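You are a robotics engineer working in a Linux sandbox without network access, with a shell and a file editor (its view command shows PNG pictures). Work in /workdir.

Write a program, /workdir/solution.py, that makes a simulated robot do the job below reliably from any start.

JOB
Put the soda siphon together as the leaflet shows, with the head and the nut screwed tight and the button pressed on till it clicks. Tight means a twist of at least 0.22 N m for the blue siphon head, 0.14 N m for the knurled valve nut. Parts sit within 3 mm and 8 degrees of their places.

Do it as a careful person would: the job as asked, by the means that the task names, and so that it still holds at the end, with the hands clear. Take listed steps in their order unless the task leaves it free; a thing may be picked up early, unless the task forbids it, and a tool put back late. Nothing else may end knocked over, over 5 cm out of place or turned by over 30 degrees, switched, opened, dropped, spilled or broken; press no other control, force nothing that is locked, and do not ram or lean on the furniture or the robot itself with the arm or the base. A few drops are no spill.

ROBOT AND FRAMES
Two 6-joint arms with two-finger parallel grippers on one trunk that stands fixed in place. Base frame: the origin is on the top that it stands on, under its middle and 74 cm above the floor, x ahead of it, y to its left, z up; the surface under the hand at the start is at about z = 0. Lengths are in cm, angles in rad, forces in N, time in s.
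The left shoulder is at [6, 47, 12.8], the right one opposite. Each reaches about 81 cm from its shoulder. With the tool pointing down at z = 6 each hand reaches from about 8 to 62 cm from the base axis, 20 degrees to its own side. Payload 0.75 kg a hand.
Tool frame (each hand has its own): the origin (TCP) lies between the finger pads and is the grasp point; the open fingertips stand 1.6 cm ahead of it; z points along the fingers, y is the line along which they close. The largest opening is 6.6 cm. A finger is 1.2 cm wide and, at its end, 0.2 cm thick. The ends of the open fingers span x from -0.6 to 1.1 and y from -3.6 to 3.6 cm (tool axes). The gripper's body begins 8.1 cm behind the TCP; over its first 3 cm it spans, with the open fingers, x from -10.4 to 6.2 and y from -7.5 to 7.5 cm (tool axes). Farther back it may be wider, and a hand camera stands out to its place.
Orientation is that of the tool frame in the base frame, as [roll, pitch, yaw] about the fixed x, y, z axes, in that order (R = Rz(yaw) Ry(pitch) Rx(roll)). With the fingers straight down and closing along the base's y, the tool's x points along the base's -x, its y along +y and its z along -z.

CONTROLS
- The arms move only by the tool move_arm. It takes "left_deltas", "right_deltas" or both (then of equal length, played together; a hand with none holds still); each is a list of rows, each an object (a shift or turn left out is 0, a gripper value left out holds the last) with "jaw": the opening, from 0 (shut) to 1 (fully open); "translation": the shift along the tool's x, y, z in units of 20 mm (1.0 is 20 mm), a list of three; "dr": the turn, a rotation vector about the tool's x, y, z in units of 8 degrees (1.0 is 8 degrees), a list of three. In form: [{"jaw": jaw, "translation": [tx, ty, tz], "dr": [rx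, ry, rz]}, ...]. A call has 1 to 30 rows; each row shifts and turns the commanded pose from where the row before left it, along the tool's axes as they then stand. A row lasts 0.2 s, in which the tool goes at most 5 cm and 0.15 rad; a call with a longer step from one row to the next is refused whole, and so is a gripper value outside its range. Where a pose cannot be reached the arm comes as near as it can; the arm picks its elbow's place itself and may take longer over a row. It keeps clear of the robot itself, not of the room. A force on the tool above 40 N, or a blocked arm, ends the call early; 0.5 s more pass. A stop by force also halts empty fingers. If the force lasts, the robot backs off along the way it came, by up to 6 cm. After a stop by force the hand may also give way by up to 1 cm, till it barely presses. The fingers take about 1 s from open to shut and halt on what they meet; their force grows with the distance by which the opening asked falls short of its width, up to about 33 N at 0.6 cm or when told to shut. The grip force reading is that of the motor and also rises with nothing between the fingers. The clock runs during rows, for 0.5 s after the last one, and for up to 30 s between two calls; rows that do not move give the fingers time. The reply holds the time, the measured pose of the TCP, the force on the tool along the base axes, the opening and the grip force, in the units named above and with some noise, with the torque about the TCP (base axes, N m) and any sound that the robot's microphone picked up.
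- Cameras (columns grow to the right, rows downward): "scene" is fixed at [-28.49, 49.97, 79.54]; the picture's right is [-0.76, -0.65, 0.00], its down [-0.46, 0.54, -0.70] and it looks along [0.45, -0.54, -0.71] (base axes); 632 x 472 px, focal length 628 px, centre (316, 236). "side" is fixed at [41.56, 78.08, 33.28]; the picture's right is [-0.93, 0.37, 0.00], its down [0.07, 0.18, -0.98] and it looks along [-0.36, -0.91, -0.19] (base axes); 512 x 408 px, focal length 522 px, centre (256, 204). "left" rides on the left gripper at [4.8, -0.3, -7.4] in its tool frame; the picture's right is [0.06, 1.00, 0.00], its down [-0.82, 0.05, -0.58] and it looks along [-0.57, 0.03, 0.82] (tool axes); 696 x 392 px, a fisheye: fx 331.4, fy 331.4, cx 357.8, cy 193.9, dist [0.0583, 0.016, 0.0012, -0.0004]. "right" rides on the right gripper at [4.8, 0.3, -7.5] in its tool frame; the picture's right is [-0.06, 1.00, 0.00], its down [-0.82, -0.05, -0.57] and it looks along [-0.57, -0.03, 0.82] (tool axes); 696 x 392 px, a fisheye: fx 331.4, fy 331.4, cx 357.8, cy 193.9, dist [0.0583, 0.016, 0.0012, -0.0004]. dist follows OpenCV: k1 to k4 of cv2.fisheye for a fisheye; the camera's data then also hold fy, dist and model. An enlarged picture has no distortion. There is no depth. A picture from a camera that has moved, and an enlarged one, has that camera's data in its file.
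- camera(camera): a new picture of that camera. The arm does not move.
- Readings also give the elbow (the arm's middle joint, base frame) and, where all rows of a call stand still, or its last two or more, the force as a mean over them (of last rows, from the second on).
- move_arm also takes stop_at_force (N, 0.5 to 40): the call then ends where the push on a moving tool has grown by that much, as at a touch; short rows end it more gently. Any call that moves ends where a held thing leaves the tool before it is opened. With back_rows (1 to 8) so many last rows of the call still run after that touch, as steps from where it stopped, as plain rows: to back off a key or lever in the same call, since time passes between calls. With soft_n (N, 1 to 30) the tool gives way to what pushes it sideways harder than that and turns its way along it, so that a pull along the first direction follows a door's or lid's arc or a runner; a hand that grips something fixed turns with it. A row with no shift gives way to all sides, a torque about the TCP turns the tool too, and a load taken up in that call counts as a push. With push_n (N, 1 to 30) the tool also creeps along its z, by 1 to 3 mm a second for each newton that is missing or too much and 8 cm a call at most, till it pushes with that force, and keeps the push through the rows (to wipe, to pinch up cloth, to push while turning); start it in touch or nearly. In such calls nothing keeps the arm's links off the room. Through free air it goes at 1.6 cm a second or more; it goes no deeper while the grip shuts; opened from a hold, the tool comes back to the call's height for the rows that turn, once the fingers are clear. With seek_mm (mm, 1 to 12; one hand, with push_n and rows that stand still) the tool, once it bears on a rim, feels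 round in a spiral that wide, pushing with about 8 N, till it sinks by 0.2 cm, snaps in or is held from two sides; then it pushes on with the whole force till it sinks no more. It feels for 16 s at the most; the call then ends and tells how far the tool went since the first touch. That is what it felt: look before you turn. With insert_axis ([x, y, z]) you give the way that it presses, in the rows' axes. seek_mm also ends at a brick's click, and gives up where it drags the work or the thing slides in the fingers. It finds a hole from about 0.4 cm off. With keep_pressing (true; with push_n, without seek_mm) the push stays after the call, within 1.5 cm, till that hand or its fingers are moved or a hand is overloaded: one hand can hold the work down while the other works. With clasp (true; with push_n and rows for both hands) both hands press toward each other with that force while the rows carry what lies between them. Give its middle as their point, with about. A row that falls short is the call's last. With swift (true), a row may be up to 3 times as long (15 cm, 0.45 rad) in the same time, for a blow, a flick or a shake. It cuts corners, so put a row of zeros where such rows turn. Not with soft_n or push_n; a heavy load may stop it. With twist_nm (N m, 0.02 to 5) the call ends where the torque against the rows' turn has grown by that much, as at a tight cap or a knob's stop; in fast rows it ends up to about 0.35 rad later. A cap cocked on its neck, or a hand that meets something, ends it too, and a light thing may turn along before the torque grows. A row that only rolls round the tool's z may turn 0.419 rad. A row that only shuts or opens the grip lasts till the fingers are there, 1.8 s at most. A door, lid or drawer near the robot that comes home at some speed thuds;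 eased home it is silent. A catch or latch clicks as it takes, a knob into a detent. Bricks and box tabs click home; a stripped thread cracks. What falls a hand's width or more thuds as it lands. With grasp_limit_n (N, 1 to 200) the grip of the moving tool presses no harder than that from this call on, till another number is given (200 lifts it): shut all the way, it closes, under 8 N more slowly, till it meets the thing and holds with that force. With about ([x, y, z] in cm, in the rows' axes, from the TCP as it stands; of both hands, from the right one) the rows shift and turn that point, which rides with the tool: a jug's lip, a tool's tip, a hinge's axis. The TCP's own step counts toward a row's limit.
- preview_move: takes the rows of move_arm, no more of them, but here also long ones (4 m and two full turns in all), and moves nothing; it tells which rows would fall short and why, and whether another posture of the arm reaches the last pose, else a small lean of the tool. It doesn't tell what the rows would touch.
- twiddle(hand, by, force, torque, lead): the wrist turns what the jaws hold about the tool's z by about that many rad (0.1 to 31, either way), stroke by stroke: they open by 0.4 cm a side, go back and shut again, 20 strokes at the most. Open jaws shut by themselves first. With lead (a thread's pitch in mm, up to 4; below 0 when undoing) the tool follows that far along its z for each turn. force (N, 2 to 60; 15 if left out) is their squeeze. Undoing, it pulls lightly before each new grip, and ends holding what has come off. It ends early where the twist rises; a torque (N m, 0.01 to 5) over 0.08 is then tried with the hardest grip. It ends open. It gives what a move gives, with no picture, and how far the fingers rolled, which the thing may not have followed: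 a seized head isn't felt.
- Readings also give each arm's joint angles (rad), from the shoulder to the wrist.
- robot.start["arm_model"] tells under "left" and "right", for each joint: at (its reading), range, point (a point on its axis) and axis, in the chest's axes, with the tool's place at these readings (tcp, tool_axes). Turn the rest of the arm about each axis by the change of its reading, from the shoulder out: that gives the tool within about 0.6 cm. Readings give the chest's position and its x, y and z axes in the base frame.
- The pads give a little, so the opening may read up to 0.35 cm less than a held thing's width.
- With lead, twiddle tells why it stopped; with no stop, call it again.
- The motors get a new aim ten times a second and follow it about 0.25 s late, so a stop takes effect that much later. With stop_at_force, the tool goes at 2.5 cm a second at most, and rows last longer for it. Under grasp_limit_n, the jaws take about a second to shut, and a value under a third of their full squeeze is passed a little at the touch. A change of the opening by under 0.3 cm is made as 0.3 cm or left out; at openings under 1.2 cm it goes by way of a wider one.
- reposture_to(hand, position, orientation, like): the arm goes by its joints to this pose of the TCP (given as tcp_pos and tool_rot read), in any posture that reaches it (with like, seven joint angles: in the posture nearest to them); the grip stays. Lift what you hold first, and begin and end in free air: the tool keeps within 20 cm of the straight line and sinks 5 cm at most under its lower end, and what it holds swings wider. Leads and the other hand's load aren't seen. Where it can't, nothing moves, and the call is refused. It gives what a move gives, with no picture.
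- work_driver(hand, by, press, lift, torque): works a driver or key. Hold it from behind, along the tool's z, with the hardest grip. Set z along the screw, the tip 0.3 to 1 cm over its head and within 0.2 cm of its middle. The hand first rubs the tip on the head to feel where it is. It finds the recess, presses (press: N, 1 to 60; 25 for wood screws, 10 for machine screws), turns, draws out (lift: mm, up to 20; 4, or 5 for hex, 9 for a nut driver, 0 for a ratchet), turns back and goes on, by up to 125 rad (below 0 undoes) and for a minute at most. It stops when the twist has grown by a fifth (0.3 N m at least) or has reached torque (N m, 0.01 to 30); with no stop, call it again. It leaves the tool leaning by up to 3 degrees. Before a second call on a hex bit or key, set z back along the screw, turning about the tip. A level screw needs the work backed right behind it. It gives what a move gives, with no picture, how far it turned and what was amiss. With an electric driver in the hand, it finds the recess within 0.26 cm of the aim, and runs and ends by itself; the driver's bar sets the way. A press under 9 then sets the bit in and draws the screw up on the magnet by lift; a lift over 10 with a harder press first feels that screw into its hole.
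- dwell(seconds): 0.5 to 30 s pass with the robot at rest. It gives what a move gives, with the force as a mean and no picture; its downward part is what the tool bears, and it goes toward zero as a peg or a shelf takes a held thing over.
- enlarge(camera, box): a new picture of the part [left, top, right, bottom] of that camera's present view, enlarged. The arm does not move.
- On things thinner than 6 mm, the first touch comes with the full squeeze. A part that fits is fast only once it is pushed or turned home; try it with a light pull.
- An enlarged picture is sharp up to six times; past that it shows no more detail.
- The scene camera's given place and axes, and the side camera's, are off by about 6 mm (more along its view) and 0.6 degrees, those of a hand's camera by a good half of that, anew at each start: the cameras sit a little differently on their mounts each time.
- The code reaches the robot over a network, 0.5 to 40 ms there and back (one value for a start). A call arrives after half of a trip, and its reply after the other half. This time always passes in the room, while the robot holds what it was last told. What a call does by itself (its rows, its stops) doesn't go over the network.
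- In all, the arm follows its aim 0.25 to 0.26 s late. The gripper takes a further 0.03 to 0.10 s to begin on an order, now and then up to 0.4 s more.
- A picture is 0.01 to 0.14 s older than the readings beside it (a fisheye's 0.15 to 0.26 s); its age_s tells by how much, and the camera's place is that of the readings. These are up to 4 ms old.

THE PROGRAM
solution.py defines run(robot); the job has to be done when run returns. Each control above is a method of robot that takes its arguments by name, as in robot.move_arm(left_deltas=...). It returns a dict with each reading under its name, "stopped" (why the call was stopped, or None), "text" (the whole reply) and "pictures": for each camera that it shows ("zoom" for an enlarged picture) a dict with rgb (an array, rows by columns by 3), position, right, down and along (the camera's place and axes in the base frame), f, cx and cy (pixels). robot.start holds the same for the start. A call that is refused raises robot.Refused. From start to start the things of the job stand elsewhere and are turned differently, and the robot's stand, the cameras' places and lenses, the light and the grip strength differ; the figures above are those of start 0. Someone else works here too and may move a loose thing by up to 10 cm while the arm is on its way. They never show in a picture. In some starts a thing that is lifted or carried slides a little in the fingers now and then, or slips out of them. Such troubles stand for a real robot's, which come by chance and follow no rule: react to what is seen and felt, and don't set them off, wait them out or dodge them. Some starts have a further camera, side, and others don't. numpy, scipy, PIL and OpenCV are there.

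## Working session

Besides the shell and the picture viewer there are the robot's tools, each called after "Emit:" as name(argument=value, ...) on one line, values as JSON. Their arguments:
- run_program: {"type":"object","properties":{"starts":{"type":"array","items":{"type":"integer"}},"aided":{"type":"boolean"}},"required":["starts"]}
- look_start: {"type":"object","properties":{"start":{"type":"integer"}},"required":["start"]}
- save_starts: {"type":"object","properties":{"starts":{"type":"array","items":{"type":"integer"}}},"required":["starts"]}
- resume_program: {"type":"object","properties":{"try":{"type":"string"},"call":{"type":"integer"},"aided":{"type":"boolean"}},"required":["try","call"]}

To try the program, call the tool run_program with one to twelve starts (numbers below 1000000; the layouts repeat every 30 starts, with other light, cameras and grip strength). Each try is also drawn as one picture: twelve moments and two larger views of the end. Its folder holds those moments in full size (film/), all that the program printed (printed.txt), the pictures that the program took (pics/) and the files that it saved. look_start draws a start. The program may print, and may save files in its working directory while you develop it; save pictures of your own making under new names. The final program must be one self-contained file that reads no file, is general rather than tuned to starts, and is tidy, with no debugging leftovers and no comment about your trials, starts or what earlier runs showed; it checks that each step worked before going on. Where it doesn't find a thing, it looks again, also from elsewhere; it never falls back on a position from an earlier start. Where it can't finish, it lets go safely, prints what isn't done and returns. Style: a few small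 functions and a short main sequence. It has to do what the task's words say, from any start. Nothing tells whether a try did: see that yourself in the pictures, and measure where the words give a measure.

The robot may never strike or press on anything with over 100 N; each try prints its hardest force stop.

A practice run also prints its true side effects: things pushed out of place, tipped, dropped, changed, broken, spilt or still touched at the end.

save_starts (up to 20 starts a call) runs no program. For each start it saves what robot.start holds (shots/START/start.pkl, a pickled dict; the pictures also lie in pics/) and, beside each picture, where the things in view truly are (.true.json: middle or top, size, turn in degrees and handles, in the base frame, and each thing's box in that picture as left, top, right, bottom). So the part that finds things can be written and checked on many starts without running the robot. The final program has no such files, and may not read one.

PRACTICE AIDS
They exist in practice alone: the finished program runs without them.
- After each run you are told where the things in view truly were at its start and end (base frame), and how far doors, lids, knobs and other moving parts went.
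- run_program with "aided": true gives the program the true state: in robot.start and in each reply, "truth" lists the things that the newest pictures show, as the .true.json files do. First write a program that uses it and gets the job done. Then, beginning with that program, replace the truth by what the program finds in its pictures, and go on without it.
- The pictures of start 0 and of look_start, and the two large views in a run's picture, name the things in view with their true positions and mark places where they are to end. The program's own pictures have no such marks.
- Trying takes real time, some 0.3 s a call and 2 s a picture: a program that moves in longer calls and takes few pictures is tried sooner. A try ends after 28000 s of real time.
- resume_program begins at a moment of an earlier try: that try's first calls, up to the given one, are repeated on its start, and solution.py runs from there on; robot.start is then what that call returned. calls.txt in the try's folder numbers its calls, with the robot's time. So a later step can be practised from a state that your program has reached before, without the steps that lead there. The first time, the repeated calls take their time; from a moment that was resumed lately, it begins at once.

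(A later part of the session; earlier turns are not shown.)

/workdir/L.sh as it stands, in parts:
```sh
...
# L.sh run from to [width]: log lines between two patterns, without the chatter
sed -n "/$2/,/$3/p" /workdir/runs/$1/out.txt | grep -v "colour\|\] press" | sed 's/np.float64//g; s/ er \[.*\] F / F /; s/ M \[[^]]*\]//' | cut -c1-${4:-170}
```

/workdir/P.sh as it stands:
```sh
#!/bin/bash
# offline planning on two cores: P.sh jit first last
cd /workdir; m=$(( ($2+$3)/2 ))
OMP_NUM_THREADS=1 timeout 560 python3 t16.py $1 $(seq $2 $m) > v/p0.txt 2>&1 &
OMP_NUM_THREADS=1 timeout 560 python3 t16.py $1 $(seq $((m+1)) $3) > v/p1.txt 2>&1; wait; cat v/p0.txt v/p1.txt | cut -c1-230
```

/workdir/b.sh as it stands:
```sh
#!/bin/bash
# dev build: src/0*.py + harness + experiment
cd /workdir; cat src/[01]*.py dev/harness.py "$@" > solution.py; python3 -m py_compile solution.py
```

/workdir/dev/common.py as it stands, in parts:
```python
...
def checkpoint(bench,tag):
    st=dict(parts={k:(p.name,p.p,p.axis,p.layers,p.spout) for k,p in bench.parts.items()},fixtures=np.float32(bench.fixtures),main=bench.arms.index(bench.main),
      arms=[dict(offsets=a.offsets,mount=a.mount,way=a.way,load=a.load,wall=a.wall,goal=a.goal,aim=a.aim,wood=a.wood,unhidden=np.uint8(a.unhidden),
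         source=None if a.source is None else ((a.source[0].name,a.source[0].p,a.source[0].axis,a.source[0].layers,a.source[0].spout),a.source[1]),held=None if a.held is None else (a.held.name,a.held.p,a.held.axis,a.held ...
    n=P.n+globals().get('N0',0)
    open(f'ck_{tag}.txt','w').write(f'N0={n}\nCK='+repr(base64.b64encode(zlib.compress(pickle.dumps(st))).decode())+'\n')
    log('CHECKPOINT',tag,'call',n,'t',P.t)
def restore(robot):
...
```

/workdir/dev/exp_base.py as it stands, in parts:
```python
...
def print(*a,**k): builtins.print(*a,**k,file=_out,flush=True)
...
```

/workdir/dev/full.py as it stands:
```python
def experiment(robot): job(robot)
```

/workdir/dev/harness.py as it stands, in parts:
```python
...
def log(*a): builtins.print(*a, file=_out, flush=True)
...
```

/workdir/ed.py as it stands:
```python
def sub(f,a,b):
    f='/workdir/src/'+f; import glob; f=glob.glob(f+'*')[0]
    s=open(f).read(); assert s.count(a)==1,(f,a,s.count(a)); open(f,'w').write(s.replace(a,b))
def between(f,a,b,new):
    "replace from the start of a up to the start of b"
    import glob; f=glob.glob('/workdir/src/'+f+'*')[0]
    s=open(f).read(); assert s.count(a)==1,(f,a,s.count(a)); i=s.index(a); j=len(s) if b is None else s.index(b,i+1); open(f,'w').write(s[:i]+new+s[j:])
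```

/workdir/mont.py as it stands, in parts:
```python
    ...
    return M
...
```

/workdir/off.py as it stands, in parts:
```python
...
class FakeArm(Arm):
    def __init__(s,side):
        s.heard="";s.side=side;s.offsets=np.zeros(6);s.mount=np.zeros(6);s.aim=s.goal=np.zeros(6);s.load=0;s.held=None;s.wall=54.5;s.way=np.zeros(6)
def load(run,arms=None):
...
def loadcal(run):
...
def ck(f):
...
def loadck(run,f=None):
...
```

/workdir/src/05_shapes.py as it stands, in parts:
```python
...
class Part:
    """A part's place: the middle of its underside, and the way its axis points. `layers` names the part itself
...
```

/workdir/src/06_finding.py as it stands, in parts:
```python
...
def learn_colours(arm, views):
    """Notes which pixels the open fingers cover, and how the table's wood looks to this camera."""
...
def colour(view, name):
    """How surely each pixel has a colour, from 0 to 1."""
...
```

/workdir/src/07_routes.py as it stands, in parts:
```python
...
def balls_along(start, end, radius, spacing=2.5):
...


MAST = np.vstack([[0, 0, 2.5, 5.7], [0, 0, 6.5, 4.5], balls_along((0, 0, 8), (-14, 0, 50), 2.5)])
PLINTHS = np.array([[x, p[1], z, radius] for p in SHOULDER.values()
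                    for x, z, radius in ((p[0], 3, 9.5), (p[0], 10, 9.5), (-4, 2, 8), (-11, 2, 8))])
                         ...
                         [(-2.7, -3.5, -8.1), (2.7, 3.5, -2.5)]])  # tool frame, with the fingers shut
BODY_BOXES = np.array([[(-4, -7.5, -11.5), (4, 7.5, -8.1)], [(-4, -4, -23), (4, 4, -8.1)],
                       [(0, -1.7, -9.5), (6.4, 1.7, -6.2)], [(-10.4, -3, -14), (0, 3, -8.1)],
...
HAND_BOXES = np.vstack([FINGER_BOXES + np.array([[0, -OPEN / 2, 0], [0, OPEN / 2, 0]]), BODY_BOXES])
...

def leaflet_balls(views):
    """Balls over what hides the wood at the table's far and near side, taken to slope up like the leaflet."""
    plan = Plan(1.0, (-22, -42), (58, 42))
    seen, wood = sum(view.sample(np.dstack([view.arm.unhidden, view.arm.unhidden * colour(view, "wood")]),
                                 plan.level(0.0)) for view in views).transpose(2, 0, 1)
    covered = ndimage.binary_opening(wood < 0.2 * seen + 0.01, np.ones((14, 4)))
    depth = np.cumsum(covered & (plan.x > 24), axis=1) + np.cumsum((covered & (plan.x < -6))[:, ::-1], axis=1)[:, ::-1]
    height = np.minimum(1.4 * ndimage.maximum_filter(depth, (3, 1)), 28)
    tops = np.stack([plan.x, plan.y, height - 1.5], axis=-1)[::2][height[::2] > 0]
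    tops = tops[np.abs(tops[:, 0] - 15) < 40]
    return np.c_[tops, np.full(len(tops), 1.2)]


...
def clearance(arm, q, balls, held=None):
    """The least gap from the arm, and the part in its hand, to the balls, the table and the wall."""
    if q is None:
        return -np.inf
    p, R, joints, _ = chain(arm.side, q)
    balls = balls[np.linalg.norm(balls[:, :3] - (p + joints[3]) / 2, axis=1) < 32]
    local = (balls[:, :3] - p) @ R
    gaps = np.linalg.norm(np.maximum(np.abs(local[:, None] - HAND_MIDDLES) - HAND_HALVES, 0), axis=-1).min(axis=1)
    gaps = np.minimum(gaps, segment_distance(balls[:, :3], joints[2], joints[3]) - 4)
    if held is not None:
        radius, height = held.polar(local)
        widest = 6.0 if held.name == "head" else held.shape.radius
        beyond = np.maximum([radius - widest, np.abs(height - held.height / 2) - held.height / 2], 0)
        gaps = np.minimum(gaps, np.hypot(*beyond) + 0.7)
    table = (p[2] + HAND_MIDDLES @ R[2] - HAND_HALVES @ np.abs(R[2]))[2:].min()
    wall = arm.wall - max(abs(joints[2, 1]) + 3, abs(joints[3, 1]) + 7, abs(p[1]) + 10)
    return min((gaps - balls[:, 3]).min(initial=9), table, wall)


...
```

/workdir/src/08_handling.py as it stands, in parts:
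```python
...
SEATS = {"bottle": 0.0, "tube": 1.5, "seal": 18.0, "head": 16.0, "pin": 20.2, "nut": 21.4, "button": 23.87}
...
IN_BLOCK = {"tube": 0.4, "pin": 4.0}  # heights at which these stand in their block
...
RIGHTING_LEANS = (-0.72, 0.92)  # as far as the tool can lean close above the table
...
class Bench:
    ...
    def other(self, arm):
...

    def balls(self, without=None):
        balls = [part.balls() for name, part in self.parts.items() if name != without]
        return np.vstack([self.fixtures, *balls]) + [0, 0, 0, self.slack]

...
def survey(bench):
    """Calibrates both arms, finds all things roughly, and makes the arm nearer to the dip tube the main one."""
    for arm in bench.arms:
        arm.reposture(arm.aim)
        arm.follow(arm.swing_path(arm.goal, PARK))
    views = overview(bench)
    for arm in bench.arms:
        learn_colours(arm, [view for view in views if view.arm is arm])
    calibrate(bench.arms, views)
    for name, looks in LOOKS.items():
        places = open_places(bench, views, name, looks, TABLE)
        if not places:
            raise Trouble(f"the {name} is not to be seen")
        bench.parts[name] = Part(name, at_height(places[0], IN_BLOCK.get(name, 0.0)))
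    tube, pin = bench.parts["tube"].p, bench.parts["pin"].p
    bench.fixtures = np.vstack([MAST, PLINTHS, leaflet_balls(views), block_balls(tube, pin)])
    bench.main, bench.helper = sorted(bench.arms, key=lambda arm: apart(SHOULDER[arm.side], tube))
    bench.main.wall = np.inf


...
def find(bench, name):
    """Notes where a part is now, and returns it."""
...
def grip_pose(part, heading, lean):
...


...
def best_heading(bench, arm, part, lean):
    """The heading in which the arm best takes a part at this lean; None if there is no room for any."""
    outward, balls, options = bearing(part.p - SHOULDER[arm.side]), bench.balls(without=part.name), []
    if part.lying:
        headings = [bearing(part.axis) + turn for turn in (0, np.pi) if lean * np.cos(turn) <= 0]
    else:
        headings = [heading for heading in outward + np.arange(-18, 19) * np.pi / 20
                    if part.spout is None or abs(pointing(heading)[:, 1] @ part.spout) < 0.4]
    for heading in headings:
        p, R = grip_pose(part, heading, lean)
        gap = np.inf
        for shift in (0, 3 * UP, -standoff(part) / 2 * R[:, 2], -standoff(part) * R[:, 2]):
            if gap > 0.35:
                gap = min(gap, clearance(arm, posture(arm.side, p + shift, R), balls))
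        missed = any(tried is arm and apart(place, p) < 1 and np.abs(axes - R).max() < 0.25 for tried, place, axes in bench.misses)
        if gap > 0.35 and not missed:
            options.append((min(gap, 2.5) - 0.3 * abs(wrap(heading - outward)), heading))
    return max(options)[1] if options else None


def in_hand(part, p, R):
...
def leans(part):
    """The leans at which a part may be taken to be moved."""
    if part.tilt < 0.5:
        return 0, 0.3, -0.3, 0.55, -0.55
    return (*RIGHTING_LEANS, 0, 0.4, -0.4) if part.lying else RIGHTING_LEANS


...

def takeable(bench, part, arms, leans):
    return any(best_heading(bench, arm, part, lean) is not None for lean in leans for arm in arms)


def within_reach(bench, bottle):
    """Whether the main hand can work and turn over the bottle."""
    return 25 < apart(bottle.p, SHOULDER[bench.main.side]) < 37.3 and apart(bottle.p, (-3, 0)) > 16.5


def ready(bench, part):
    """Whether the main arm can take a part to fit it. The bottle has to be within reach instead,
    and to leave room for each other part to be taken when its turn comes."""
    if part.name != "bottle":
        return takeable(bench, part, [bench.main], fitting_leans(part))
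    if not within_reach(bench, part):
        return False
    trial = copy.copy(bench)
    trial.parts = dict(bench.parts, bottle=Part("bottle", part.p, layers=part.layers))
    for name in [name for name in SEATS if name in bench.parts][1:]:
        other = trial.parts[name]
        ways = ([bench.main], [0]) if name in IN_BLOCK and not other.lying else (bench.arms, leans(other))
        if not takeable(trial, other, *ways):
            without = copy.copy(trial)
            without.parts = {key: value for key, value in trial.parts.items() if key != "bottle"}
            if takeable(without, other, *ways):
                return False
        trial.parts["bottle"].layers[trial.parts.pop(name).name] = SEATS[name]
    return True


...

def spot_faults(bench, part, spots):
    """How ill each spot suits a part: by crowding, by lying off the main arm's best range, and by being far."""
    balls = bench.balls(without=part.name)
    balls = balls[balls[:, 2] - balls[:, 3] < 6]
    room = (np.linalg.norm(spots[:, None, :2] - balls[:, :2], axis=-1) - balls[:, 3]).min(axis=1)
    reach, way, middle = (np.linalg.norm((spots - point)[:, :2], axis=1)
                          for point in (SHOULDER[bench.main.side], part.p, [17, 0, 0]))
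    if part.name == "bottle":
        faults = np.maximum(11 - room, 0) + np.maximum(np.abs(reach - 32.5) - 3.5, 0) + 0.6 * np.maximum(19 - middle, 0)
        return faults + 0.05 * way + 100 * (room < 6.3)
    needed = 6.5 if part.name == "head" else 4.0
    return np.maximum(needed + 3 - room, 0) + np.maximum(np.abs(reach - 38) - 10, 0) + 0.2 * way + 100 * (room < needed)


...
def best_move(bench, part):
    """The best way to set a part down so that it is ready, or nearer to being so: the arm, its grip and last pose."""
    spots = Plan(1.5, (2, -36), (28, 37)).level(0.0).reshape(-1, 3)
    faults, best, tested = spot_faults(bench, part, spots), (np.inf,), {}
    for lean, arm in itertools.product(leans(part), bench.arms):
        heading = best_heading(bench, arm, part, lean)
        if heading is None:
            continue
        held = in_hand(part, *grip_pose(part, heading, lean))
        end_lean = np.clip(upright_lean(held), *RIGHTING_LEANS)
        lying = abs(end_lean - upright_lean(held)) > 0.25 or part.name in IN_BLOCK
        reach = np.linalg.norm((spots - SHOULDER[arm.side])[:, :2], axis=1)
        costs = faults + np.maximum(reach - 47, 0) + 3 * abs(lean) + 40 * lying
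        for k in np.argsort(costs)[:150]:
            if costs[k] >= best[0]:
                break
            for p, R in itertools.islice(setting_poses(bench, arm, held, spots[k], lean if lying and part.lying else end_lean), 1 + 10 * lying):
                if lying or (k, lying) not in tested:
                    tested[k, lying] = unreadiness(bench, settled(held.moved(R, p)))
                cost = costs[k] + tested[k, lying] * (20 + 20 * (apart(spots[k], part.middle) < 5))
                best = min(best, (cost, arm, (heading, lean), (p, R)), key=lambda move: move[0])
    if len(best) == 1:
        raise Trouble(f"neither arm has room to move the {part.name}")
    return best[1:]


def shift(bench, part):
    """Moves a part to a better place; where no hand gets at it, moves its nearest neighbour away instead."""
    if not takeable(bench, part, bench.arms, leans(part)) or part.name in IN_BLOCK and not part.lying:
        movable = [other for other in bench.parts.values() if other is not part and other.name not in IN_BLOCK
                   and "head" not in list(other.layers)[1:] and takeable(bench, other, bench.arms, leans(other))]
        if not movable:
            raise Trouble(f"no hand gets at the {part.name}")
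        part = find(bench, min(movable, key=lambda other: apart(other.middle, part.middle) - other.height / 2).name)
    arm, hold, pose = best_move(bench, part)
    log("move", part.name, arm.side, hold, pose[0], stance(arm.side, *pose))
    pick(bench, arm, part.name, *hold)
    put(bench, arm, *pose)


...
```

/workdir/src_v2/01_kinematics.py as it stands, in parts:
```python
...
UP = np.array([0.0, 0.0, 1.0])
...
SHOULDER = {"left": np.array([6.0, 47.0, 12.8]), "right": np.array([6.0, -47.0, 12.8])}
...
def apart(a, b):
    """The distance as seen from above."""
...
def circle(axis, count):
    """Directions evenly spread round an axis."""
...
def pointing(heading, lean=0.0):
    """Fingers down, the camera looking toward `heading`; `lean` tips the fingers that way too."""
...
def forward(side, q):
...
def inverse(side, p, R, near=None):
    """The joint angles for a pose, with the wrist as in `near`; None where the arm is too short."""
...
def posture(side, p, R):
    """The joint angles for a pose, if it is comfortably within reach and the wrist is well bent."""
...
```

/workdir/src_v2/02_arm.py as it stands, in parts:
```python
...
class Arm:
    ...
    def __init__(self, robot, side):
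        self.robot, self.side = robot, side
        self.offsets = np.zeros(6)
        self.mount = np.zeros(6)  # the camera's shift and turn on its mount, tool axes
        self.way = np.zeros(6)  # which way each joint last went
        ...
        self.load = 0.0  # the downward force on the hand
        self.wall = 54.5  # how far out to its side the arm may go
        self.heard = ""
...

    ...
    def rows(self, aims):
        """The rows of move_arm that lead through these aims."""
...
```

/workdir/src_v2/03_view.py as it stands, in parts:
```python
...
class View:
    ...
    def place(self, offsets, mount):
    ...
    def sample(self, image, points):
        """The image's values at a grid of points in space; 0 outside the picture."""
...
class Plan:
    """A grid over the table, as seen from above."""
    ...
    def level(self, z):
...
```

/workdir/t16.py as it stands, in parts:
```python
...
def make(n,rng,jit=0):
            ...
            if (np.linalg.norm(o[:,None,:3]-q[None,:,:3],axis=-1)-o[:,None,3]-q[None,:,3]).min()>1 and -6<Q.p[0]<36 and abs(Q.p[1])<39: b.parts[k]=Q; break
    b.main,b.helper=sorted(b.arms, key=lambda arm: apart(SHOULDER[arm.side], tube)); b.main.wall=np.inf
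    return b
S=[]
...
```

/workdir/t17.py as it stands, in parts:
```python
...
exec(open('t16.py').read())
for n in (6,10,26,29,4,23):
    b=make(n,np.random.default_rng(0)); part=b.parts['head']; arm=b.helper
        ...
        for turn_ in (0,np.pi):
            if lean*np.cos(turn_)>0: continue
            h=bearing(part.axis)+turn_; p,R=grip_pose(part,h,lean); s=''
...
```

View /workdir/v/a.png

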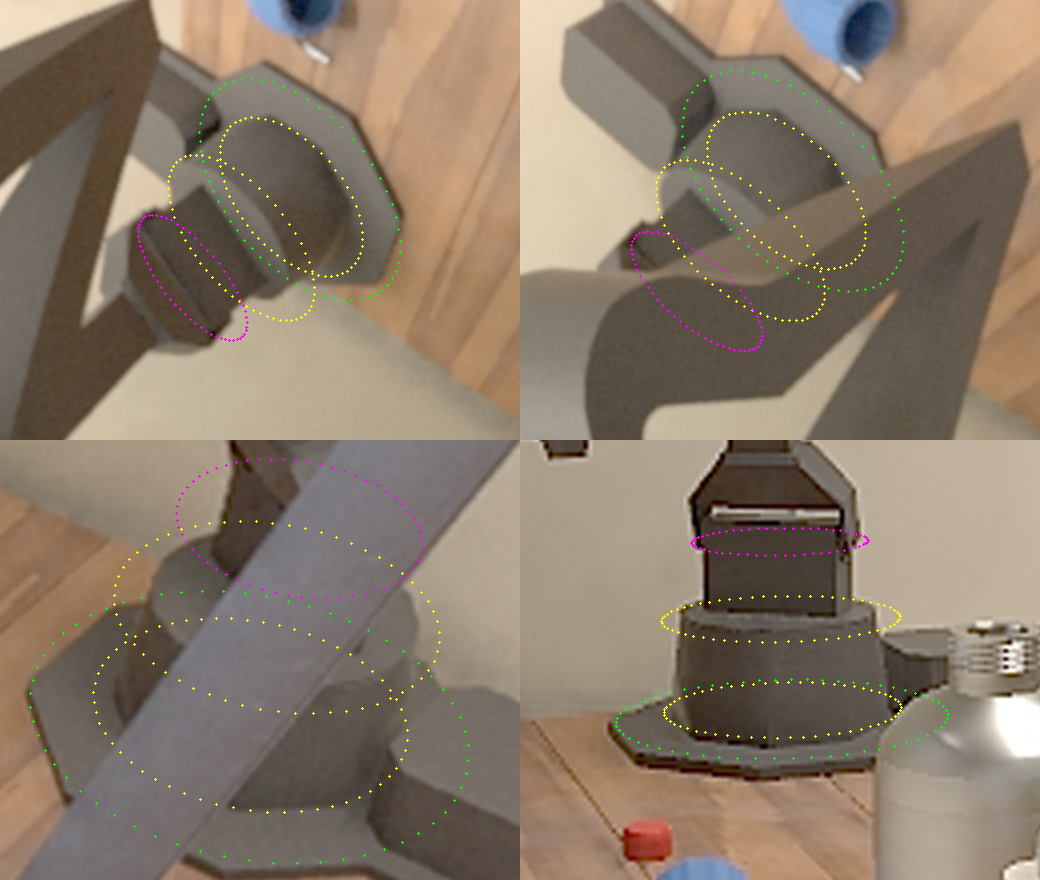

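```bash
cd /workdir; python3 - <<'E'
import pickle,re
for n,k,r in pickle.load(open('runs/025_start66/log.pkl','rb')):
    if k.get('n') in (181,184,185,187):
        t=r['text']; t='\n'.join(l for l in t.split('\n') if not l.startswith(('left_','chest')))
        print(k['n'],n,len(k.get('right_deltas',[])),t[:900].replace('\n',' | '),'\n')
E
sed -n '184,186p' runs/025_start66/calls.txt | cut -c1-200
```

```text
181 move_arm 7 time_s: 283.6 | right_tcp_pos: [0.13, -29.42, 6.53] | right_tool_rot: [-3.082, -0.669, 0.518] | right_force: [-9.8, 3.3, 15.5] | right_moment: [-0.75, -0.32, -0.74] | right_opening: 6.44 | right_gripper_force: 0.0 | right_joint angles: [2.564, -0.267, 0.0, 2.62, -0.677, 1.173, -0.724] | right_elbow: [7.8, -48.19, 43.3] | right joints allow a turn about the tool's z of: [0.349, 0.0] 

184 move_arm 9 time_s: 286.2 | right_tcp_pos: [1.14, -28.55, 5.04] | right_tool_rot: [-3.072, -0.667, 0.508] | right_force: [-10.9, 6.5, 14.2] | right_moment: [-0.74, -0.44, -0.92] | right_opening: 6.37 | right_gripper_force: 0.0 | right_joint angles: [2.498, -0.227, 0.0, 2.655, -0.737, 1.082, -0.696] | right_elbow: [6.7, -47.59, 43.4] | right hand out of reach, approached as far as the arm can: row 5 (row 5: the arm would meet the robot's body; short by 0.6 cm and 0.0 rad) | right joints allow a turn about the tool's z of: [0.0, 0.0] 

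185 move_arm 2 time_s: 286.9 | right_tcp_pos: [1.16, -28.55, 5.01] | right_tool_rot: [-3.072, -0.667, 0.508] | right_force: [-11.6, 5.7, 13.7] | right_moment: [-0.73, -0.52, -0.97] | right_opening: 6.37 | right_gripper_force: 0.1 | right_joint angles: [2.498, -0.225, 0.0, 2.655, -0.737, 1.08, -0.696] | right_elbow: [6.7, -47.59, 43.4] | right hand out of reach, approached as far as the arm can: row 1 (row 1: the arm would meet the robot's body; short by 0.4 cm and 0.017 rad) | right joints allow a turn about the tool's z of: [0.0, 0.0] 

187 move_arm 2 time_s: 288.7 | right_tcp_pos: [1.2, -28.56, 5.0] | right_tool_rot: [-3.072, -0.667, 0.508] | right_force: [-11.1, 6.8, 13.8] | right_mean force: [-11.12, 6.43, 13.02] | right_moment: [-0.87, -0.53, -1.07] | right_opening: 6.35 | right_gripper_force: 0.0 | right_joint angles: [2.496, -0.225, 0.0, 2.656, -0.737, 1.08, -0.696] | right_elbow: [6.7, -47.51, 43.4] | right joints allow a turn about the tool's z of: [0.0, 0.0] 

184 286.2 s move_arm
185 286.9 s move_arm
186 287.8 s move_arm
```

```bash
cd /workdir; cat > t20.py <<'E'
from off import *
def pts(box):
    g=[np.linspace(a,b,max(2,int((b-a)/.7)+1)) for a,b in zip(*box)]
    return np.array(np.meshgrid(*g)).reshape(3,-1).T
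names=['tip','mid','root','rail','wrist','cam','rear','rear2']
HP=[pts(b) for b in HAND_BOXES]
# wedge-shaped fingers
w=np.array([[x*(0.6+.2*(1.6-z)),s*(3.3+.3+ (1.6-z)*.4),z] for z in np.arange(-8,1.7,.5) for s in(-1,1) for x in(-1,0,1)])
HP=[w]+HP[3:];names=['finger']+names[3:]
def gaps(side,q):
    p,R=forward(side,q);S=SHOULDER[side]*[1,1,0];out={}
    for nm,h in zip(names,HP):
        X=h@R.T+p-S
        box=np.abs(X-[-4.8,0,3.95])-[15,10.2,3.95]; box=np.linalg.norm(np.maximum(box,0),axis=1)+np.minimum(box.max(1),0)
        c=np.c_[np.hypot(X[:,0],X[:,1])-10.5,X[:,2]-7.9]; cyl=np.linalg.norm(np.maximum(c,0),axis=1)+np.minimum(c.max(1),0)
        out[nm]=(box.min(),cyl.min(),X[box.argmin()])
    return out
for run in sorted(glob.glob('runs/02[25]_*')):
    st=ck(sorted(glob.glob(run+'/ck_*.txt'))[0]); rows=[]
    for n,k,r in pickle.load(open(run+'/log.pkl','rb')):
        if n!='move_arm' or k['n']<58: continue
        for i,side in enumerate(('left','right')):
            if side+'_deltas' not in k: continue
            q=np.delete(r[side+'_joint angles'],2)+st['arms'][i]['offsets']; g=gaps(side,q)
            nb=min(g,key=lambda a:g[a][0]); nc=min(g,key=lambda a:g[a][1])
            if g[nb][0]<1.5: rows.append(f"{run[-2:]} {k['n']} {side} box {g[nb][0]:.1f} {nb} {g[nb][2]} fin {g['finger'][0]:.1f} {g['finger'][2]} cyl {g[nc][1]:.1f} {nc} o {r[side+'_opening']} F {r[side+'_force']} {'SHORT' if 'short by' in r['text'] else ''}")
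    print('\n'.join(rows[:9]+rows[9::6][:5]))
E
python3 t20.py | grep . | cut -c1-190
```

```text
63 494 right box 1.1 cam [11.23 10.19  8.18] fin 5.4 [15.49  2.4   8.94] cyl 3.1 cam o 6.58 F [0.1, 0.5, 7.4] 
63 495 right box 1.0 cam [11.16 10.15  8.12] fin 5.3 [15.43  2.36  8.89] cyl 3.1 cam o 3.08 F [1.7, 0.0, 5.6] 
63 642 right box 0.3 finger [10.55 10.01  7.55] fin 0.3 [10.55 10.01  7.55] cyl 3.8 finger o 6.58 F [1.2, 0.7, 4.5] 
63 645 right box -0.3 finger [9.93 9.59 7.2 ] fin -0.3 [9.93 9.59 7.2 ] cyl 3.0 finger o 6.58 F [1.9, -1.3, 9.0] 
63 646 right box -1.1 finger [9.06 9.02 6.34] fin -1.1 [9.06 9.02 6.34] cyl 1.7 finger o 6.58 F [2.6, -0.5, 7.9] 
63 647 right box -1.2 finger [8.99 9.04 6.26] fin -1.2 [8.99 9.04 6.26] cyl 1.7 finger o 6.58 F [0.3, 0.5, 6.7] 
63 648 right box -1.2 finger [8.92 8.83 6.71] fin -1.2 [8.92 8.83 6.71] cyl 1.6 finger o 2.46 F [4.8, 0.5, 6.3] 
63 649 right box -0.4 finger [9.15 9.84 7.27] fin -0.4 [9.15 9.84 7.27] cyl 2.6 finger o 2.46 F [-0.6, 0.4, -11.7] 
64 370 right box 0.2 finger [-11.48  10.37   8.  ] fin 0.2 [-11.48  10.37   8.  ] cyl 3.3 finger o 6.6 F [0.9, 1.3, 3.6] 
64 373 right box -0.5 finger [-9.8   9.67  7.42] fin -0.5 [-9.8   9.67  7.42] cyl 2.2 finger o 6.6 F [-2.2, 0.4, 7.1] 
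64 374 right box -0.5 finger [-9.8   9.67  7.42] fin -0.5 [-9.8   9.67  7.42] cyl 2.2 finger o 6.6 F [-2.5, -0.6, 6.6] 
64 376 right box -1.0 finger [-11.97   9.12   6.86] fin -1.0 [-11.97   9.12   6.86] cyl 1.5 finger o 6.6 F [-2.0, 0.6, 7.6] 
64 377 right box -1.1 finger [-11.55   9.13   6.4 ] fin -1.1 [-11.55   9.13   6.4 ] cyl 1.3 finger o 6.6 F [-6.8, 9.7, -5.6] 
64 378 right box -1.1 finger [-11.59   9.09   6.39] fin -1.1 [-11.59   9.09   6.39] cyl 1.3 finger o 3.1 F [-4.8, 5.0, 0.5] 
64 379 right box -0.2 finger [-10.67  10.     7.75] fin -0.2 [-10.67  10.     7.75] cyl 2.1 finger o 3.1 F [-0.7, 2.3, -11.6] 
66 178 right box 1.2 rear [-16.62   6.85   9.09] fin 2.1 [-5.42 11.54  9.52] cyl 2.8 finger o 6.6 F [-10.3, 5.5, -1.4] 
66 181 right box -1.7 rear [-14.7    8.24   6.17] fin 0.8 [-5.03 10.84  8.41] cyl 1.5 finger o 6.44 F [-9.8, 3.3, 15.5] 
66 182 right box -1.8 rear [-14.71   8.3    6.14] fin 0.8 [-5.27 10.5   8.66] cyl 1.5 finger o 6.44 F [-9.6, 3.0, 15.2] 
66 184 right box -2.8 rear2 [-16.78   7.35   4.78] fin 0.2 [-5.01 10.17  8.09] cyl 0.8 finger o 6.37 F [-10.9, 6.5, 14.2] SHORT
66 185 right box -2.9 rear2 [-16.79   7.34   4.75] fin 0.2 [-5.02 10.17  8.05] cyl 0.8 finger o 6.37 F [-11.6, 5.7, 13.7] SHORT
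66 186 right box -2.8 rear2 [-16.74   7.35   4.73] fin 0.1 [-4.97 10.16  8.04] cyl 0.7 finger o 6.37 F [-11.5, 5.8, 12.9] 
66 187 right box -2.8 rear2 [-16.74   7.35   4.73] fin 0.1 [-4.97 10.16  8.04] cyl 0.7 finger o 6.35 F [-11.1, 6.8, 13.8] 
66 188 right box -3.2 rear2 [-16.2    6.99   4.35] fin -0.0 [-4.49  9.84  7.85] cyl 0.3 finger o 3.8 F [-1.6, 1.1, 7.2] 
66 189 right box -1.7 rear [-14.87   8.4    6.23] fin 1.0 [-5.22 10.99  8.55] cyl 1.7 finger o 0.0 F [1.2, -2.2, 1.8] 
66 190 right box -1.7 rear [-14.86   8.43   6.23] fin 1.1 [-5.45 10.65  8.86] cyl 1.7 finger o 0.0 F [1.1, -2.6, -7.4] 
66 203 right box -2.4 rear2 [-17.44   7.42   5.41] fin 0.4 [-5.05 10.6   8.01] cyl 1.1 finger o 6.37 F [-13.0, 7.1, 13.9] SHORT
66 209 right box -0.8 rear [-15.29   8.01   7.14] fin 1.4 [-5.09 11.14  8.97] cyl 2.0 finger o 6.6 F [-3.6, 2.1, -9.3] 
66 223 right box -2.3 rear2 [-17.5    7.31   5.6 ] fin 0.5 [-5.13 10.51  8.25] cyl 1.2 finger o 6.35 F [-12.8, 7.6, 14.6] 
66 236 right box -0.7 rear [-15.13   7.84   7.24] fin 1.1 [-4.83 10.75  8.86] cyl 1.6 finger o 6.55 F [-5.1, -0.9, 15.2] SHORT
```

```bash
cd /workdir; cat > e3.py <<'E'
from ed import *
between('07','PLINTHS = ','BODY_BOXES = ','''PLINTH = np.vstack([[*(z * UP + 9.3 * way), 2.1] for way in circle(UP, 24) for z in (2.0, 6.5)]
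                   + [[0, 0, 11, 7], balls_along((-9, 0, 2), (-15, 0, 2), 8)])
PLINTHS = np.vstack([PLINTH + [*shoulder[:2], 0, 0] for shoulder in SHOULDER.values()])
FINGER_BOXES = np.array([[(-0.6, -0.8, 0.0), (1.1, 0.8, 1.6)], [(-1.2, -1.6, -2.0), (1.7, 1.6, 0.0)],
                         [(-1.8, -2.4, -4.0), (2.1, 2.4, -2.0)], [(-2.3, -3.2, -6.0), (2.5, 3.2, -4.0)],
                         [(-2.7, -4.0, -8.1), (2.7, 4.0, -6.0)]])  # tool frame, with the fingers shut
''')
between('07','def leaflet_balls','''    covered = ndimage''','''def wood_seen(views, plan):
    """For each place on the plan, how many views show it, and how many of them show wood there."""
    return sum(view.sample(np.dstack([view.arm.unhidden, view.arm.unhidden * colour(view, "wood")]), plan.level(0.0))
               for view in views).transpose(2, 0, 1)


def table_end(views, side):
    """How far out to one side the wood goes; a wall may stand there."""
    plan = Plan(1.0, (19, -70), (33, 70.5))
    seen, wood = wood_seen([view for view in views if view.arm.side == side], plan).sum(axis=2)
    out = plan.y[:, 0] * np.sign(SHOULDER[side][1])
    bare = out[(out > 56) & (wood < 0.5 * seen + 0.1)]
    return bare.min() - 0.5 if len(bare) else 57.0


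def leaflet_balls(views):
    """Balls over what hides the wood at the table's far and near side, taken to slope up like the leaflet."""
    plan = Plan(1.0, (-22, -42), (58, 42))
    seen, wood = wood_seen(views, plan)
''')
sub('07','''HAND_HALVES @ np.abs(R[2]))[2:].min()''','''HAND_HALVES @ np.abs(R[2]))[3:].min()''')
sub('07','''wall = arm.wall - max(abs(joints[2, 1]) + 3, abs(joints[3, 1]) + 7, abs(p[1]) + 10)''','''wall = arm.wall - max(abs(joints[2, 1]) + 6, abs(joints[3, 1]) + 10, abs(p[1]) + 13)''')
sub('02','''self.wall = 54.5  # how far out to its side the arm may go''','''self.wall = 57.0  # how far out to its side there is room''')
sub('08','''    bench.main.wall = np.inf
''','''    bench.main.wall, bench.helper.wall = np.inf, table_end(views, bench.helper.side)
''')
sub('08','''for turn in (0, np.pi) if lean * np.cos(turn) <= 0]''','''for turn in (0, np.pi)
                    if lean not in RIGHTING_LEANS or lean * np.cos(turn) < 0]''')
sub('08','(*RIGHTING_LEANS, 0, 0.4, -0.4) if','(*RIGHTING_LEANS, 0, 0.35, -0.35, 0.65, -0.65) if')
E
python3 e3.py; sed -i 's/s.wall=54.5/s.wall=57/' off.py; sed -i 's/b.main.wall=np.inf/b.main.wall=np.inf; b.helper.wall=57+32.2-abs(tube[1])/' t16.py; cat > t21.py <<'E'
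from off import *
for run in sorted(glob.glob('runs/012_*'))+sorted(glob.glob('runs/02[25]_*')):
  if '012' in run:
    arms,views,truth=loadcal(run)
    for k in (0,1): learn_colours(arms[k],views[8*k:8*k+8])
  else: arms,views,truth=loadck(run)
  views=views[:16]; ty=views[-1].truth['tube']['centre'][1]
  side='right' if ty>0 else 'left'
  print(run[-2:],ty,table_end(views,side),'expected %.1f'%(57.5+32.2-abs(ty)),end=' | ')
E
python3 t21.py; echo; ./P.sh 0 0 29
```

```text
32 -27.2 62.5 expected 62.5 | 33 22.2 67.5 expected 67.5 | 35 -22.2 67.5 expected 67.5 | 37 32.2 58.5 expected 57.5 | 43 -27.2 62.5 expected 62.5 | 46 27.2 63.5 expected 62.5 | 48 -27.2 62.5 expected 62.5 | 52 -27.2 62.5 expected 62.5 | 53 32.2 57.5 expected 57.5 | 55 32.2 57.5 expected 57.5 | 57 22.2 68.5 expected 67.5 | 59 22.2 67.5 expected 67.5 | 60 32.2 57.5 expected 57.5 | 61 32.2 57.5 expected 57.5 | 62 -27.2 62.5 expected 62.5 | 63 22.2 67.5 expected 67.5 | 64 22.2 67.5 expected 67.5 | 65 -22.2 67.5 expected 67.5 | 66 32.2 57.5 expected 57.5 | 67 32.2 58.5 expected 57.5 | 68 32.2 56.5 expected 57.5 | 69 32.2 58.5 expected 57.5 | 
0 bott:M0.0>(14,12) FAIL the main arm can't hold the tube over the bottle | 0s
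1 bott:M0.0>(15,14) head:M0.3>(-1,17)L head:M-0.7>(1,18) nut:H0.0>(13,-0) | 8s
2 bott:M0.0>(20,-19) seal:M-0.3>(8,-10) head:M-0.7>(17,-2) nut:H0.0>(14,0) butt:H0.0>(14,0) | 3s
3 bott:M0.3>(7,17) head:H0.0>(13,-2)L head:M-0.7>(16,2) nut:H0.0>(14,-0) butt:H0.0>(14,0) | 2s
4 bott:M0.0>(26,26) !0.4seal head:H-0.7!0.6>(16,-1) nut:H0.0!0.4>(12,0) butt:H0.0>(14,0) | 3s
5 bott:H0.0>(28,7) bott:M0.3>(28,-27) head:H-0.7>(20,-1) butt:H0.0>(14,0) | 2s
6 bott:M0.0>(8,18) head:H0.3>(24,-8)L head:M-0.7>(26,5) butt:H0.0>(13,0) | 2s
7 bott:M0.0>(6,16) seal:M0.3>(28,16) head:H0.0>(13,-2)L head:M-0.7>(16,2) nut:H0.0>(12,0) butt:H0.0>(14,0) | 2s
8 bott:M0.0>(8,18) head:M0.7>(23,5)L head:M-0.7>(23,6) !0.6button | 2s
9 bott:M0.0>(7,16) !0.5seal head:M0.0>(24,17)L head:H0.9>(24,-2) | 2s
10 bott:M0.6>(27,33) head:H0.0>(13,3)L head:H-0.7>(15,1) butt:H0.0>(14,-0) | 3s
11 bott:M0.3>(6,17) !0.4seal head:H-0.3>(11,-3)L head:H-0.7>(14,-2) butt:H0.0>(14,-0) | 2s
12 head:M0.0>(22,11)L head:M0.9>(20,8) nut:H0.0>(14,0) | 2s
13 bott:M0.0>(28,-22) head:H0.0>(13,1)L head:M-0.7>(16,-2) nut:H0.0>(13,0) butt:H0.0>(14,-0) | 2s
14 bott:M0.0>(7,16) seal:M0.3>(28,30) head:H-0.7>(16,-0) nut:H0.0>(14,-0) butt:H0.0>(12,-0) | 2s
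15 bott:M0.0>(2,18) seal:M0.3!0.4>(13,3) head:H0.0>(11,-1)L head:H-0.7>(15,-2) | 2s
16 bott:M0.0>(2,18) seal:M0.3>(11,7) head:M0.9>(16,2) nut:H0.3>(13,-0) butt:H0.0>(13,-0) | 2s
17 bott:M0.0>(7,15) head:H-0.7>(16,-0) nut:H0.3!0.7>(13,-0) butt:H0.0>(14,0) | 2s
18 bott:M0.0>(22,-23) head:H-0.7>(16,0) butt:H0.0>(13,-0) | 2s
19 bott:M0.0>(2,17) seal:M0.3>(11,6) head:H0.9>(16,-1) nut:H0.0!0.4>(13,-0) butt:H-0.3>(12,-0) | 3s
20 bott:M0.0>(7,15) head:M0.0>(15,-1)L head:M0.9>(16,2) butt:H0.0>(12,-0) | 3s
21 bott:M0.0>(2,18) head:H-0.7>(16,-0) !0.6button | 2s
22 bott:H0.3>(12,-10) FAIL the main arm can't hold the tube over the bottle | 0s
23 bott:M0.6>(6,16) head:H0.9>(14,1) !0.6button | 2s
24 bott:M0.0>(8,18) head:H0.9>(13,-0) | 2s
25 bott:M0.0>(2,16) seal:M0.3!0.7>(16,17) head:M0.0>(23,5)L head:M-0.7!0.7>(23,5) nut:M-0.3!0.7>(13,8) | 9s
26 bott:M0.0>(2,18) butt:H0.0>(13,0) butt:M0.0>(12,0) butt:M0.0>(13,-0) butt:M0.0>(13,-0) butt:M0.0>(13,0) FAIL the head can't be brought to the main arm | 3s
27 bott:H0.6>(6,14) seal:M-0.3!0.6>(17,6) head:M-0.7>(18,1) nut:H0.0>(14,0) butt:H0.0>(14,-0) | 4s
28 bott:M0.6>(2,18) seal:M-0.3>(13,12) head:H0.9>(13,0) | 2s
29 bott:M0.3>(2,17) head:H-0.7>(16,-1) nut:H0.0>(13,1) butt:H0.0>(14,0) | 2s
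```

```bash
cd /workdir; sed -i 's/return bare.min() - 0.5 if/return bare.min() - 1 if/' src/07_routes.py; sed -i 's/for n in (6,10,26,29,4,23)/for n in (26,)/; s/if lean\*np.cos(turn_)>0: continue/pass/' t17.py; cat >> t17.py <<'E'
for z in (37.45,30,26):
    print(z,[r for r in np.arange(15,55,.5) if posture('left',SHOULDER['left']*[1,1,0]+[0,-r,z],pointing(-1.2)) is not None][::1][-1], inverse('left',SHOULDER['left']*[1,1,0]+[0,-36,z],pointing(-1.2)))
E
python3 t17.py | cut -c1-200; grep -H -E "^(find|pick) head" runs/022_start6*/out.txt runs/025_start6[4-9]/out.txt | awk -F: '!s[$1]++' | cut -c10-170
```

```text
26 [ 12.11 -31.17   3.1 ] [-0.96  0.07 -0.26] r 16.96736081175464
   -0.72 sw 1.8  | ok pl -2.0 oth 2.7 wall 2.7 | ok pl -0.6 oth 5.7 wall 5.7 | ok pl 1.5 oth 9.0 wall 9.0
   -0.72 sw -1.3  | ok pl 0.1 oth 2.7 wall 2.7 | ok pl 0.6 oth 5.7 wall 5.7 | ok pl 4.1 oth 9.0 wall 9.0
   0.92 sw 1.8  | ok pl 0.3 oth 2.0 wall 2.0 | ok pl 0.9 oth 5.0 wall 5.0 | ok pl 4.3 oth 7.2 wall 7.2
   0.92 sw -1.4  | ok pl -2.0 oth 2.0 wall 2.0 | ok pl -0.9 oth 5.0 wall 5.0 | ok pl 1.1 oth 7.2 wall 7.2
   0 sw 1.8  | ok pl -0.7 oth 7.8 wall 7.6 | ok pl 0.2 oth 9.0 wall 5.2 | ok pl 3.2 oth 9.0 wall 2.4
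   0 sw -1.3  | ok pl -0.7 oth 7.8 wall 7.6 | ok pl 0.1 oth 9.0 wall 5.2 | ok pl 3.1 oth 9.0 wall 2.4
   0.35 sw 1.8  | ok pl -0.3 oth 6.6 wall 6.6 | ok pl 0.4 oth 9.0 wall 9.0 | ok pl 3.6 oth 9.0 wall 9.0
   0.35 sw -1.4  | ok pl -1.6 oth 6.6 wall 6.6 | ok pl 0.1 oth 9.0 wall 5.8 | ok pl 2.3 oth 9.0 wall 4.1
   -0.35 sw 1.8  | ok pl -1.6 oth 6.7 wall 6.7 | ok pl 0.1 oth 9.0 wall 5.8 | ok pl 2.5 oth 9.0 wall 4.1
   -0.35 sw -1.3  | ok pl -0.5 oth 6.7 wall 6.7 | ok pl 0.3 oth 9.0 wall 9.0 | ok pl 3.6 oth 9.0 wall 9.0
   0.65 sw 1.8  | ok pl 0.1 oth 4.6 wall 4.6 | ok pl 0.6 oth 7.6 wall 7.6 | ok pl 4.0 oth 9.0 wall 9.0
   0.65 sw -1.4  | ok pl -1.8 oth 4.6 wall 4.6 | ok pl -0.6 oth 7.6 wall 7.6 | ok pl 1.6 oth 9.0 wall 9.0
   -0.65 sw 1.8  | ok pl -1.8 oth 3.7 wall 3.7 | ok pl -0.5 oth 6.7 wall 6.7 | ok pl 1.6 oth 9.0 wall 9.0
   -0.65 sw -1.3  | ok pl 0.1 oth 3.7 wall 3.7 | ok pl 0.6 oth 6.7 wall 6.7 | ok pl 3.9 oth 9.0 wall 9.0
37.45 35.0 [ 1.57  0.16  0.85 -0.    2.13  0.37]
30 46.0 [ 1.57  0.03  1.29 -0.    1.82  0.37]
26 49.0 [ 1.57  0.01  1.46 -0.    1.68  0.37]
start62/out.txt:find head 281 [18.  11.   3.3] [17.99 13.37  3.33] [ 0.08 -0.96 -0.27] 0.64 terr [-1.76 -0.    0.84] tilt 105
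start63/out.txt:find head 297 [  2.5 -15.    3.3] [  3.75 -17.89   3.41] [-0.45  0.85 -0.27] 0.66 terr [1.16 0.61 0.92] tilt 105
start64/out.txt:find head 202 [  9.5 -28.5   3.3] [  6.81 -30.66   2.93] [ 0.78  0.58 -0.25] 0.72 terr [ 1.17 -1.05  0.5 ] tilt 105
start65/out.txt:find head 197 [16.  -4.   3.3] [13.96 -5.59  3.38] [ 0.79  0.56 -0.27] 0.67 terr [ 0.86 -1.46  0.9 ] tilt 105
start66/out.txt:find head 177 [  5.  -27.5   3.3] [  6.01 -27.36   3.  ] [-0.84 -0.48 -0.25] 0.69 terr [-1.86  1.76  0.58] tilt 105
start68/out.txt:find head 237 [ 18.5 -16.5   3.3] [ 19.61 -15.18   3.09] [-0.68 -0.68 -0.28] 0.76 terr [-0.43  1.77  0.57] tilt 105
```

```bash
cd /workdir; cat > e4.py <<'E'
from ed import *
sub('08','''    return 25 < apart(bottle.p, SHOULDER[bench.main.side]) < 37.3 and''','''    farthest = 41 if "tube" in bottle.layers else 35
    return 25 < apart(bottle.p, SHOULDER[bench.main.side]) < farthest and''')
sub('08','np.maximum(np.abs(reach - 32.5) - 3.5, 0)','np.maximum(np.abs(reach - 31) - 3, 0)')
sub('08','''    def balls(self, without=None):''','''    def imagined(self, without=None, slack=0.0):
        """A copy to plan with, that lacks a part or takes all things to be larger."""
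        trial = copy.copy(self)
        trial.parts = {name: part for name, part in self.parts.items() if name != without}
        trial.slack += slack
        return trial

    def balls(self, without=None):''')
between('08','def takeable(','def within_reach','''def takeable(bench, part, arms, leans):
    return any(best_heading(bench, arm, part, lean) is not None for lean in leans for arm in arms)


def accessible(bench, part):
    """Whether some hand gets at a part; a part in the block is left to the main hand."""
    if part.name in IN_BLOCK and not part.lying:
        return takeable(bench, part, [bench.main], [0])
    return takeable(bench, part, bench.arms, leans(part))


''')
between('08','''    trial = copy.copy(bench)
    trial.parts = dict(bench.parts, bottle''','def spot_faults','''    trial = bench.imagined()
    stack = trial.parts["bottle"] = Part("bottle", part.p, layers=part.layers)
    for name in [name for name in SEATS if name in trial.parts][1:]:
        if not accessible(trial, trial.parts[name]) and accessible(trial.imagined(without="bottle"), trial.parts[name]):
            return False
        stack.layers[trial.parts.pop(name).name] = SEATS[name]
    return True


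def unreadiness(bench, part):
    """0 for a part that is ready, or can be stood up, with room to spare; 0.4 if just so; otherwise 1."""
    rightable = part.lying and part.name not in IN_BLOCK
    for slack, grade in ((1.0, 0.0), (0.25, 0.4)):
        trial = bench.imagined(slack=slack)
        if ready(trial, part) or rightable and takeable(trial, part, bench.arms, RIGHTING_LEANS):
            return grade
    return 1.0


''')
between('08','def shift(bench','''    log("move"''','''def shift(bench, part):
    """Moves a part to a better place. Where no hand gets at it, moves what is in the way, or else cuts it fine."""
    if not accessible(bench, part):
        obstacles = [other for name, other in bench.parts.items()
                     if other is not part and name not in IN_BLOCK and "head" not in list(other.layers)[1:]
                     and accessible(bench.imagined(without=name), part) and accessible(bench, other)]
        if obstacles:
            part = find(bench, obstacles[-1].name)
    arm, hold, pose = best_move(bench if accessible(bench, part) else bench.imagined(slack=-0.7), part)
''')
E
python3 e4.py; ./P.sh 0 0 29
```

```text
0 bott:M0.0>(14,13) head:H0.0>(13,-3)L head:H-0.7>(16,-2) nut:H0.0>(11,-3) butt:H0.0>(11,-3) | 5s
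1 bott:M0.0>(15,14) head:M0.3>(-1,17)L head:M-0.7>(1,18) nut:H0.0>(13,-0) | 7s
2 bott:M0.0>(20,-19) seal:M-0.3>(8,-10) head:M-0.7>(17,-2) nut:H0.0>(14,0) butt:H0.0>(14,0) | 3s
3 bott:M0.3>(7,17) head:H0.0>(13,-2)L head:M-0.7>(16,2) nut:H0.0>(14,-0) butt:H0.0>(14,0) | 3s
4 bott:M0.0>(26,26) !0.4seal head:H-0.7!0.6>(16,-1) nut:H0.0!0.4>(12,0) butt:H0.0>(14,0) | 4s
5 bott:H0.0>(28,7) bott:M0.3>(28,-27) head:H-0.7>(20,-1) butt:H0.0>(14,0) | 3s
6 bott:M0.0>(8,18) head:H0.3>(24,-8)L head:M-0.7>(26,5) butt:H0.0>(13,0) | 2s
7 bott:M0.0>(6,16) seal:M0.3>(28,16) head:H0.0>(13,-2)L head:M-0.7>(16,2) nut:H0.0>(12,0) butt:H0.0>(14,0) | 3s
8 bott:M0.0>(8,18) head:M0.7>(23,5)L head:M-0.7>(23,6) !0.6button | 2s
9 bott:M0.0>(7,16) !0.5seal head:M0.0>(24,17)L head:H0.9>(24,-2) | 2s
10 bott:M0.6>(27,33) head:H0.0>(13,3)L head:H-0.7>(15,1) butt:H0.0>(14,-0) | 3s
11 bott:M0.3>(6,17) !0.4seal head:H-0.3>(11,-3)L head:H-0.7>(14,-2) butt:H0.0>(14,-0) | 3s
12 head:M0.0>(22,11)L head:M0.9>(20,8) nut:H0.0>(14,0) | 3s
13 bott:M0.0>(28,-22) head:H0.0>(13,1)L head:M-0.7>(16,-2) nut:H0.0>(13,0) butt:H0.0>(14,-0) | 2s
14 bott:M0.0>(7,16) seal:M0.3>(28,30) head:H-0.7>(16,-0) nut:H0.0>(14,-0) butt:H0.0>(12,-0) | 2s
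15 bott:M0.0>(2,20) !0.4seal head:H0.0>(11,-1)L head:H-0.7>(14,-2) | 2s
16 bott:M0.0>(2,19) !0.6seal head:M0.9>(16,2) nut:H0.3>(12,0) butt:H0.0>(13,-0) | 2s
17 bott:M0.0>(7,15) head:H-0.7>(16,-0) nut:H0.3!0.7>(13,-0) butt:H0.0>(14,0) | 2s
18 bott:M0.0>(20,-23) head:H-0.7>(16,0) butt:H0.0>(13,-0) | 2s
19 bott:M0.0>(2,17) seal:M0.3>(11,6) head:H0.9>(16,-1) nut:H0.0!0.4>(13,-0) butt:H-0.3>(12,-0) | 3s
20 bott:M0.0>(7,15) head:M0.0>(15,-1)L head:M0.9>(16,2) butt:H0.0>(12,-0) | 3s
21 bott:M0.0>(2,18) head:H-0.7>(16,-0) !0.6button | 2s
22 bott:H0.6>(17,-15) head:H0.0>(13,-1)L head:H-0.7>(16,0) nut:H-0.3>(14,-0) butt:H0.0>(14,-0) | 2s
23 bott:M0.6>(6,16) head:H0.9>(14,1) !0.6button | 2s
24 bott:M0.0>(8,18) head:H0.9>(13,-0) | 2s
25 bott:M0.0>(2,16) seal:M0.3!0.7>(16,17) head:M0.0>(23,5)L head:M-0.7!0.7>(23,5) nut:M-0.3!0.7>(13,8) | 10s
26 bott:M0.0>(2,18) head:H0.3!-0.3>(14,-4)L head:M-0.7!0.5>(20,2) butt:H0.0>(13,-0) | 3s
27 bott:H0.6>(6,14) seal:M-0.3!0.6>(17,6) head:M-0.7>(18,1) nut:H0.0>(14,0) butt:H0.0>(14,-0) | 4s
28 bott:M0.6>(2,20) !0.8seal head:H0.9>(13,0) | 2s
29 bott:M0.3>(2,17) head:H-0.7>(16,-1) nut:H0.0>(13,1) butt:H0.0>(14,0) | 3s
```

```bash
cd /workdir; cat > e5.py <<'E'
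from ed import *
sub('08','''        held = in_hand(part, *grip_pose(part, heading, lean))
''','''        pose = grip_pose(part, heading, lean)
        held, gap = in_hand(part, *pose), clearance(arm, posture(arm.side, *pose), bench.balls(without=part.name))
''')
sub('08','''+ 3 * abs(lean) + 40 * lying
''','''+ 3 * abs(lean) + 6 * max(1.2 - gap, 0) + 40 * lying
''')
E
python3 e5.py; ./P.sh 3 0 119 > v/pp.txt; grep -cE "\|" v/pp.txt; grep -E "FAIL|Error|!-" v/pp.txt
```

```text
120
57 bott:H0.6>(6,14) bott:M0.0>(7,13) seal:M-0.6>(23,6) FAIL neither arm has room to move the head | 3s
```

```bash
cd /workdir; cat > S.py <<'E'
# summary of dev runs: S.py 026
import sys,glob,pickle,re,os
for run in sorted(glob.glob('/workdir/runs/'+sys.argv[1]+'*')):
    L=pickle.load(open(run+'/log.pkl','rb')); out=open(run+'/out.txt').read().split('\n')
    print('==',os.path.basename(run),'calls',len(L),'t',L[-1][2].get('time_s'),open(run+'/printed.txt').read().strip().split('\n')[-1][:80],out[-2])
    s=''
    for l in out:
        if l.startswith('CHECKPOINT') and re.search(r'\d call',l): s+=' '+l.split()[1]+'@'+l.split()[3]
        elif l.startswith('move'): s+=' mv'+l.split()[2][0]
        elif l.startswith('held'): s+=' s'
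        elif l.startswith('TROUBLE'): s+='\n   !! '+l.split('{')[0][8:].replace('; the commanded pose is now the measured one','')[:150]+'\n  '
        elif 'HEARD' in l: s+=' <'+l.split('HEARD ')[1]+'>'
        elif l.startswith('Traceback') or 'Error' in l: s+='\n   '+l
    print(s)
    short=[k['n'] for n,k,r in L if 'short by' in r.get('text','')]
    if short: print('   SHORT',short[:12])
E
./b.sh dev/common.py dev/full.py
```

```text
(no output)
```

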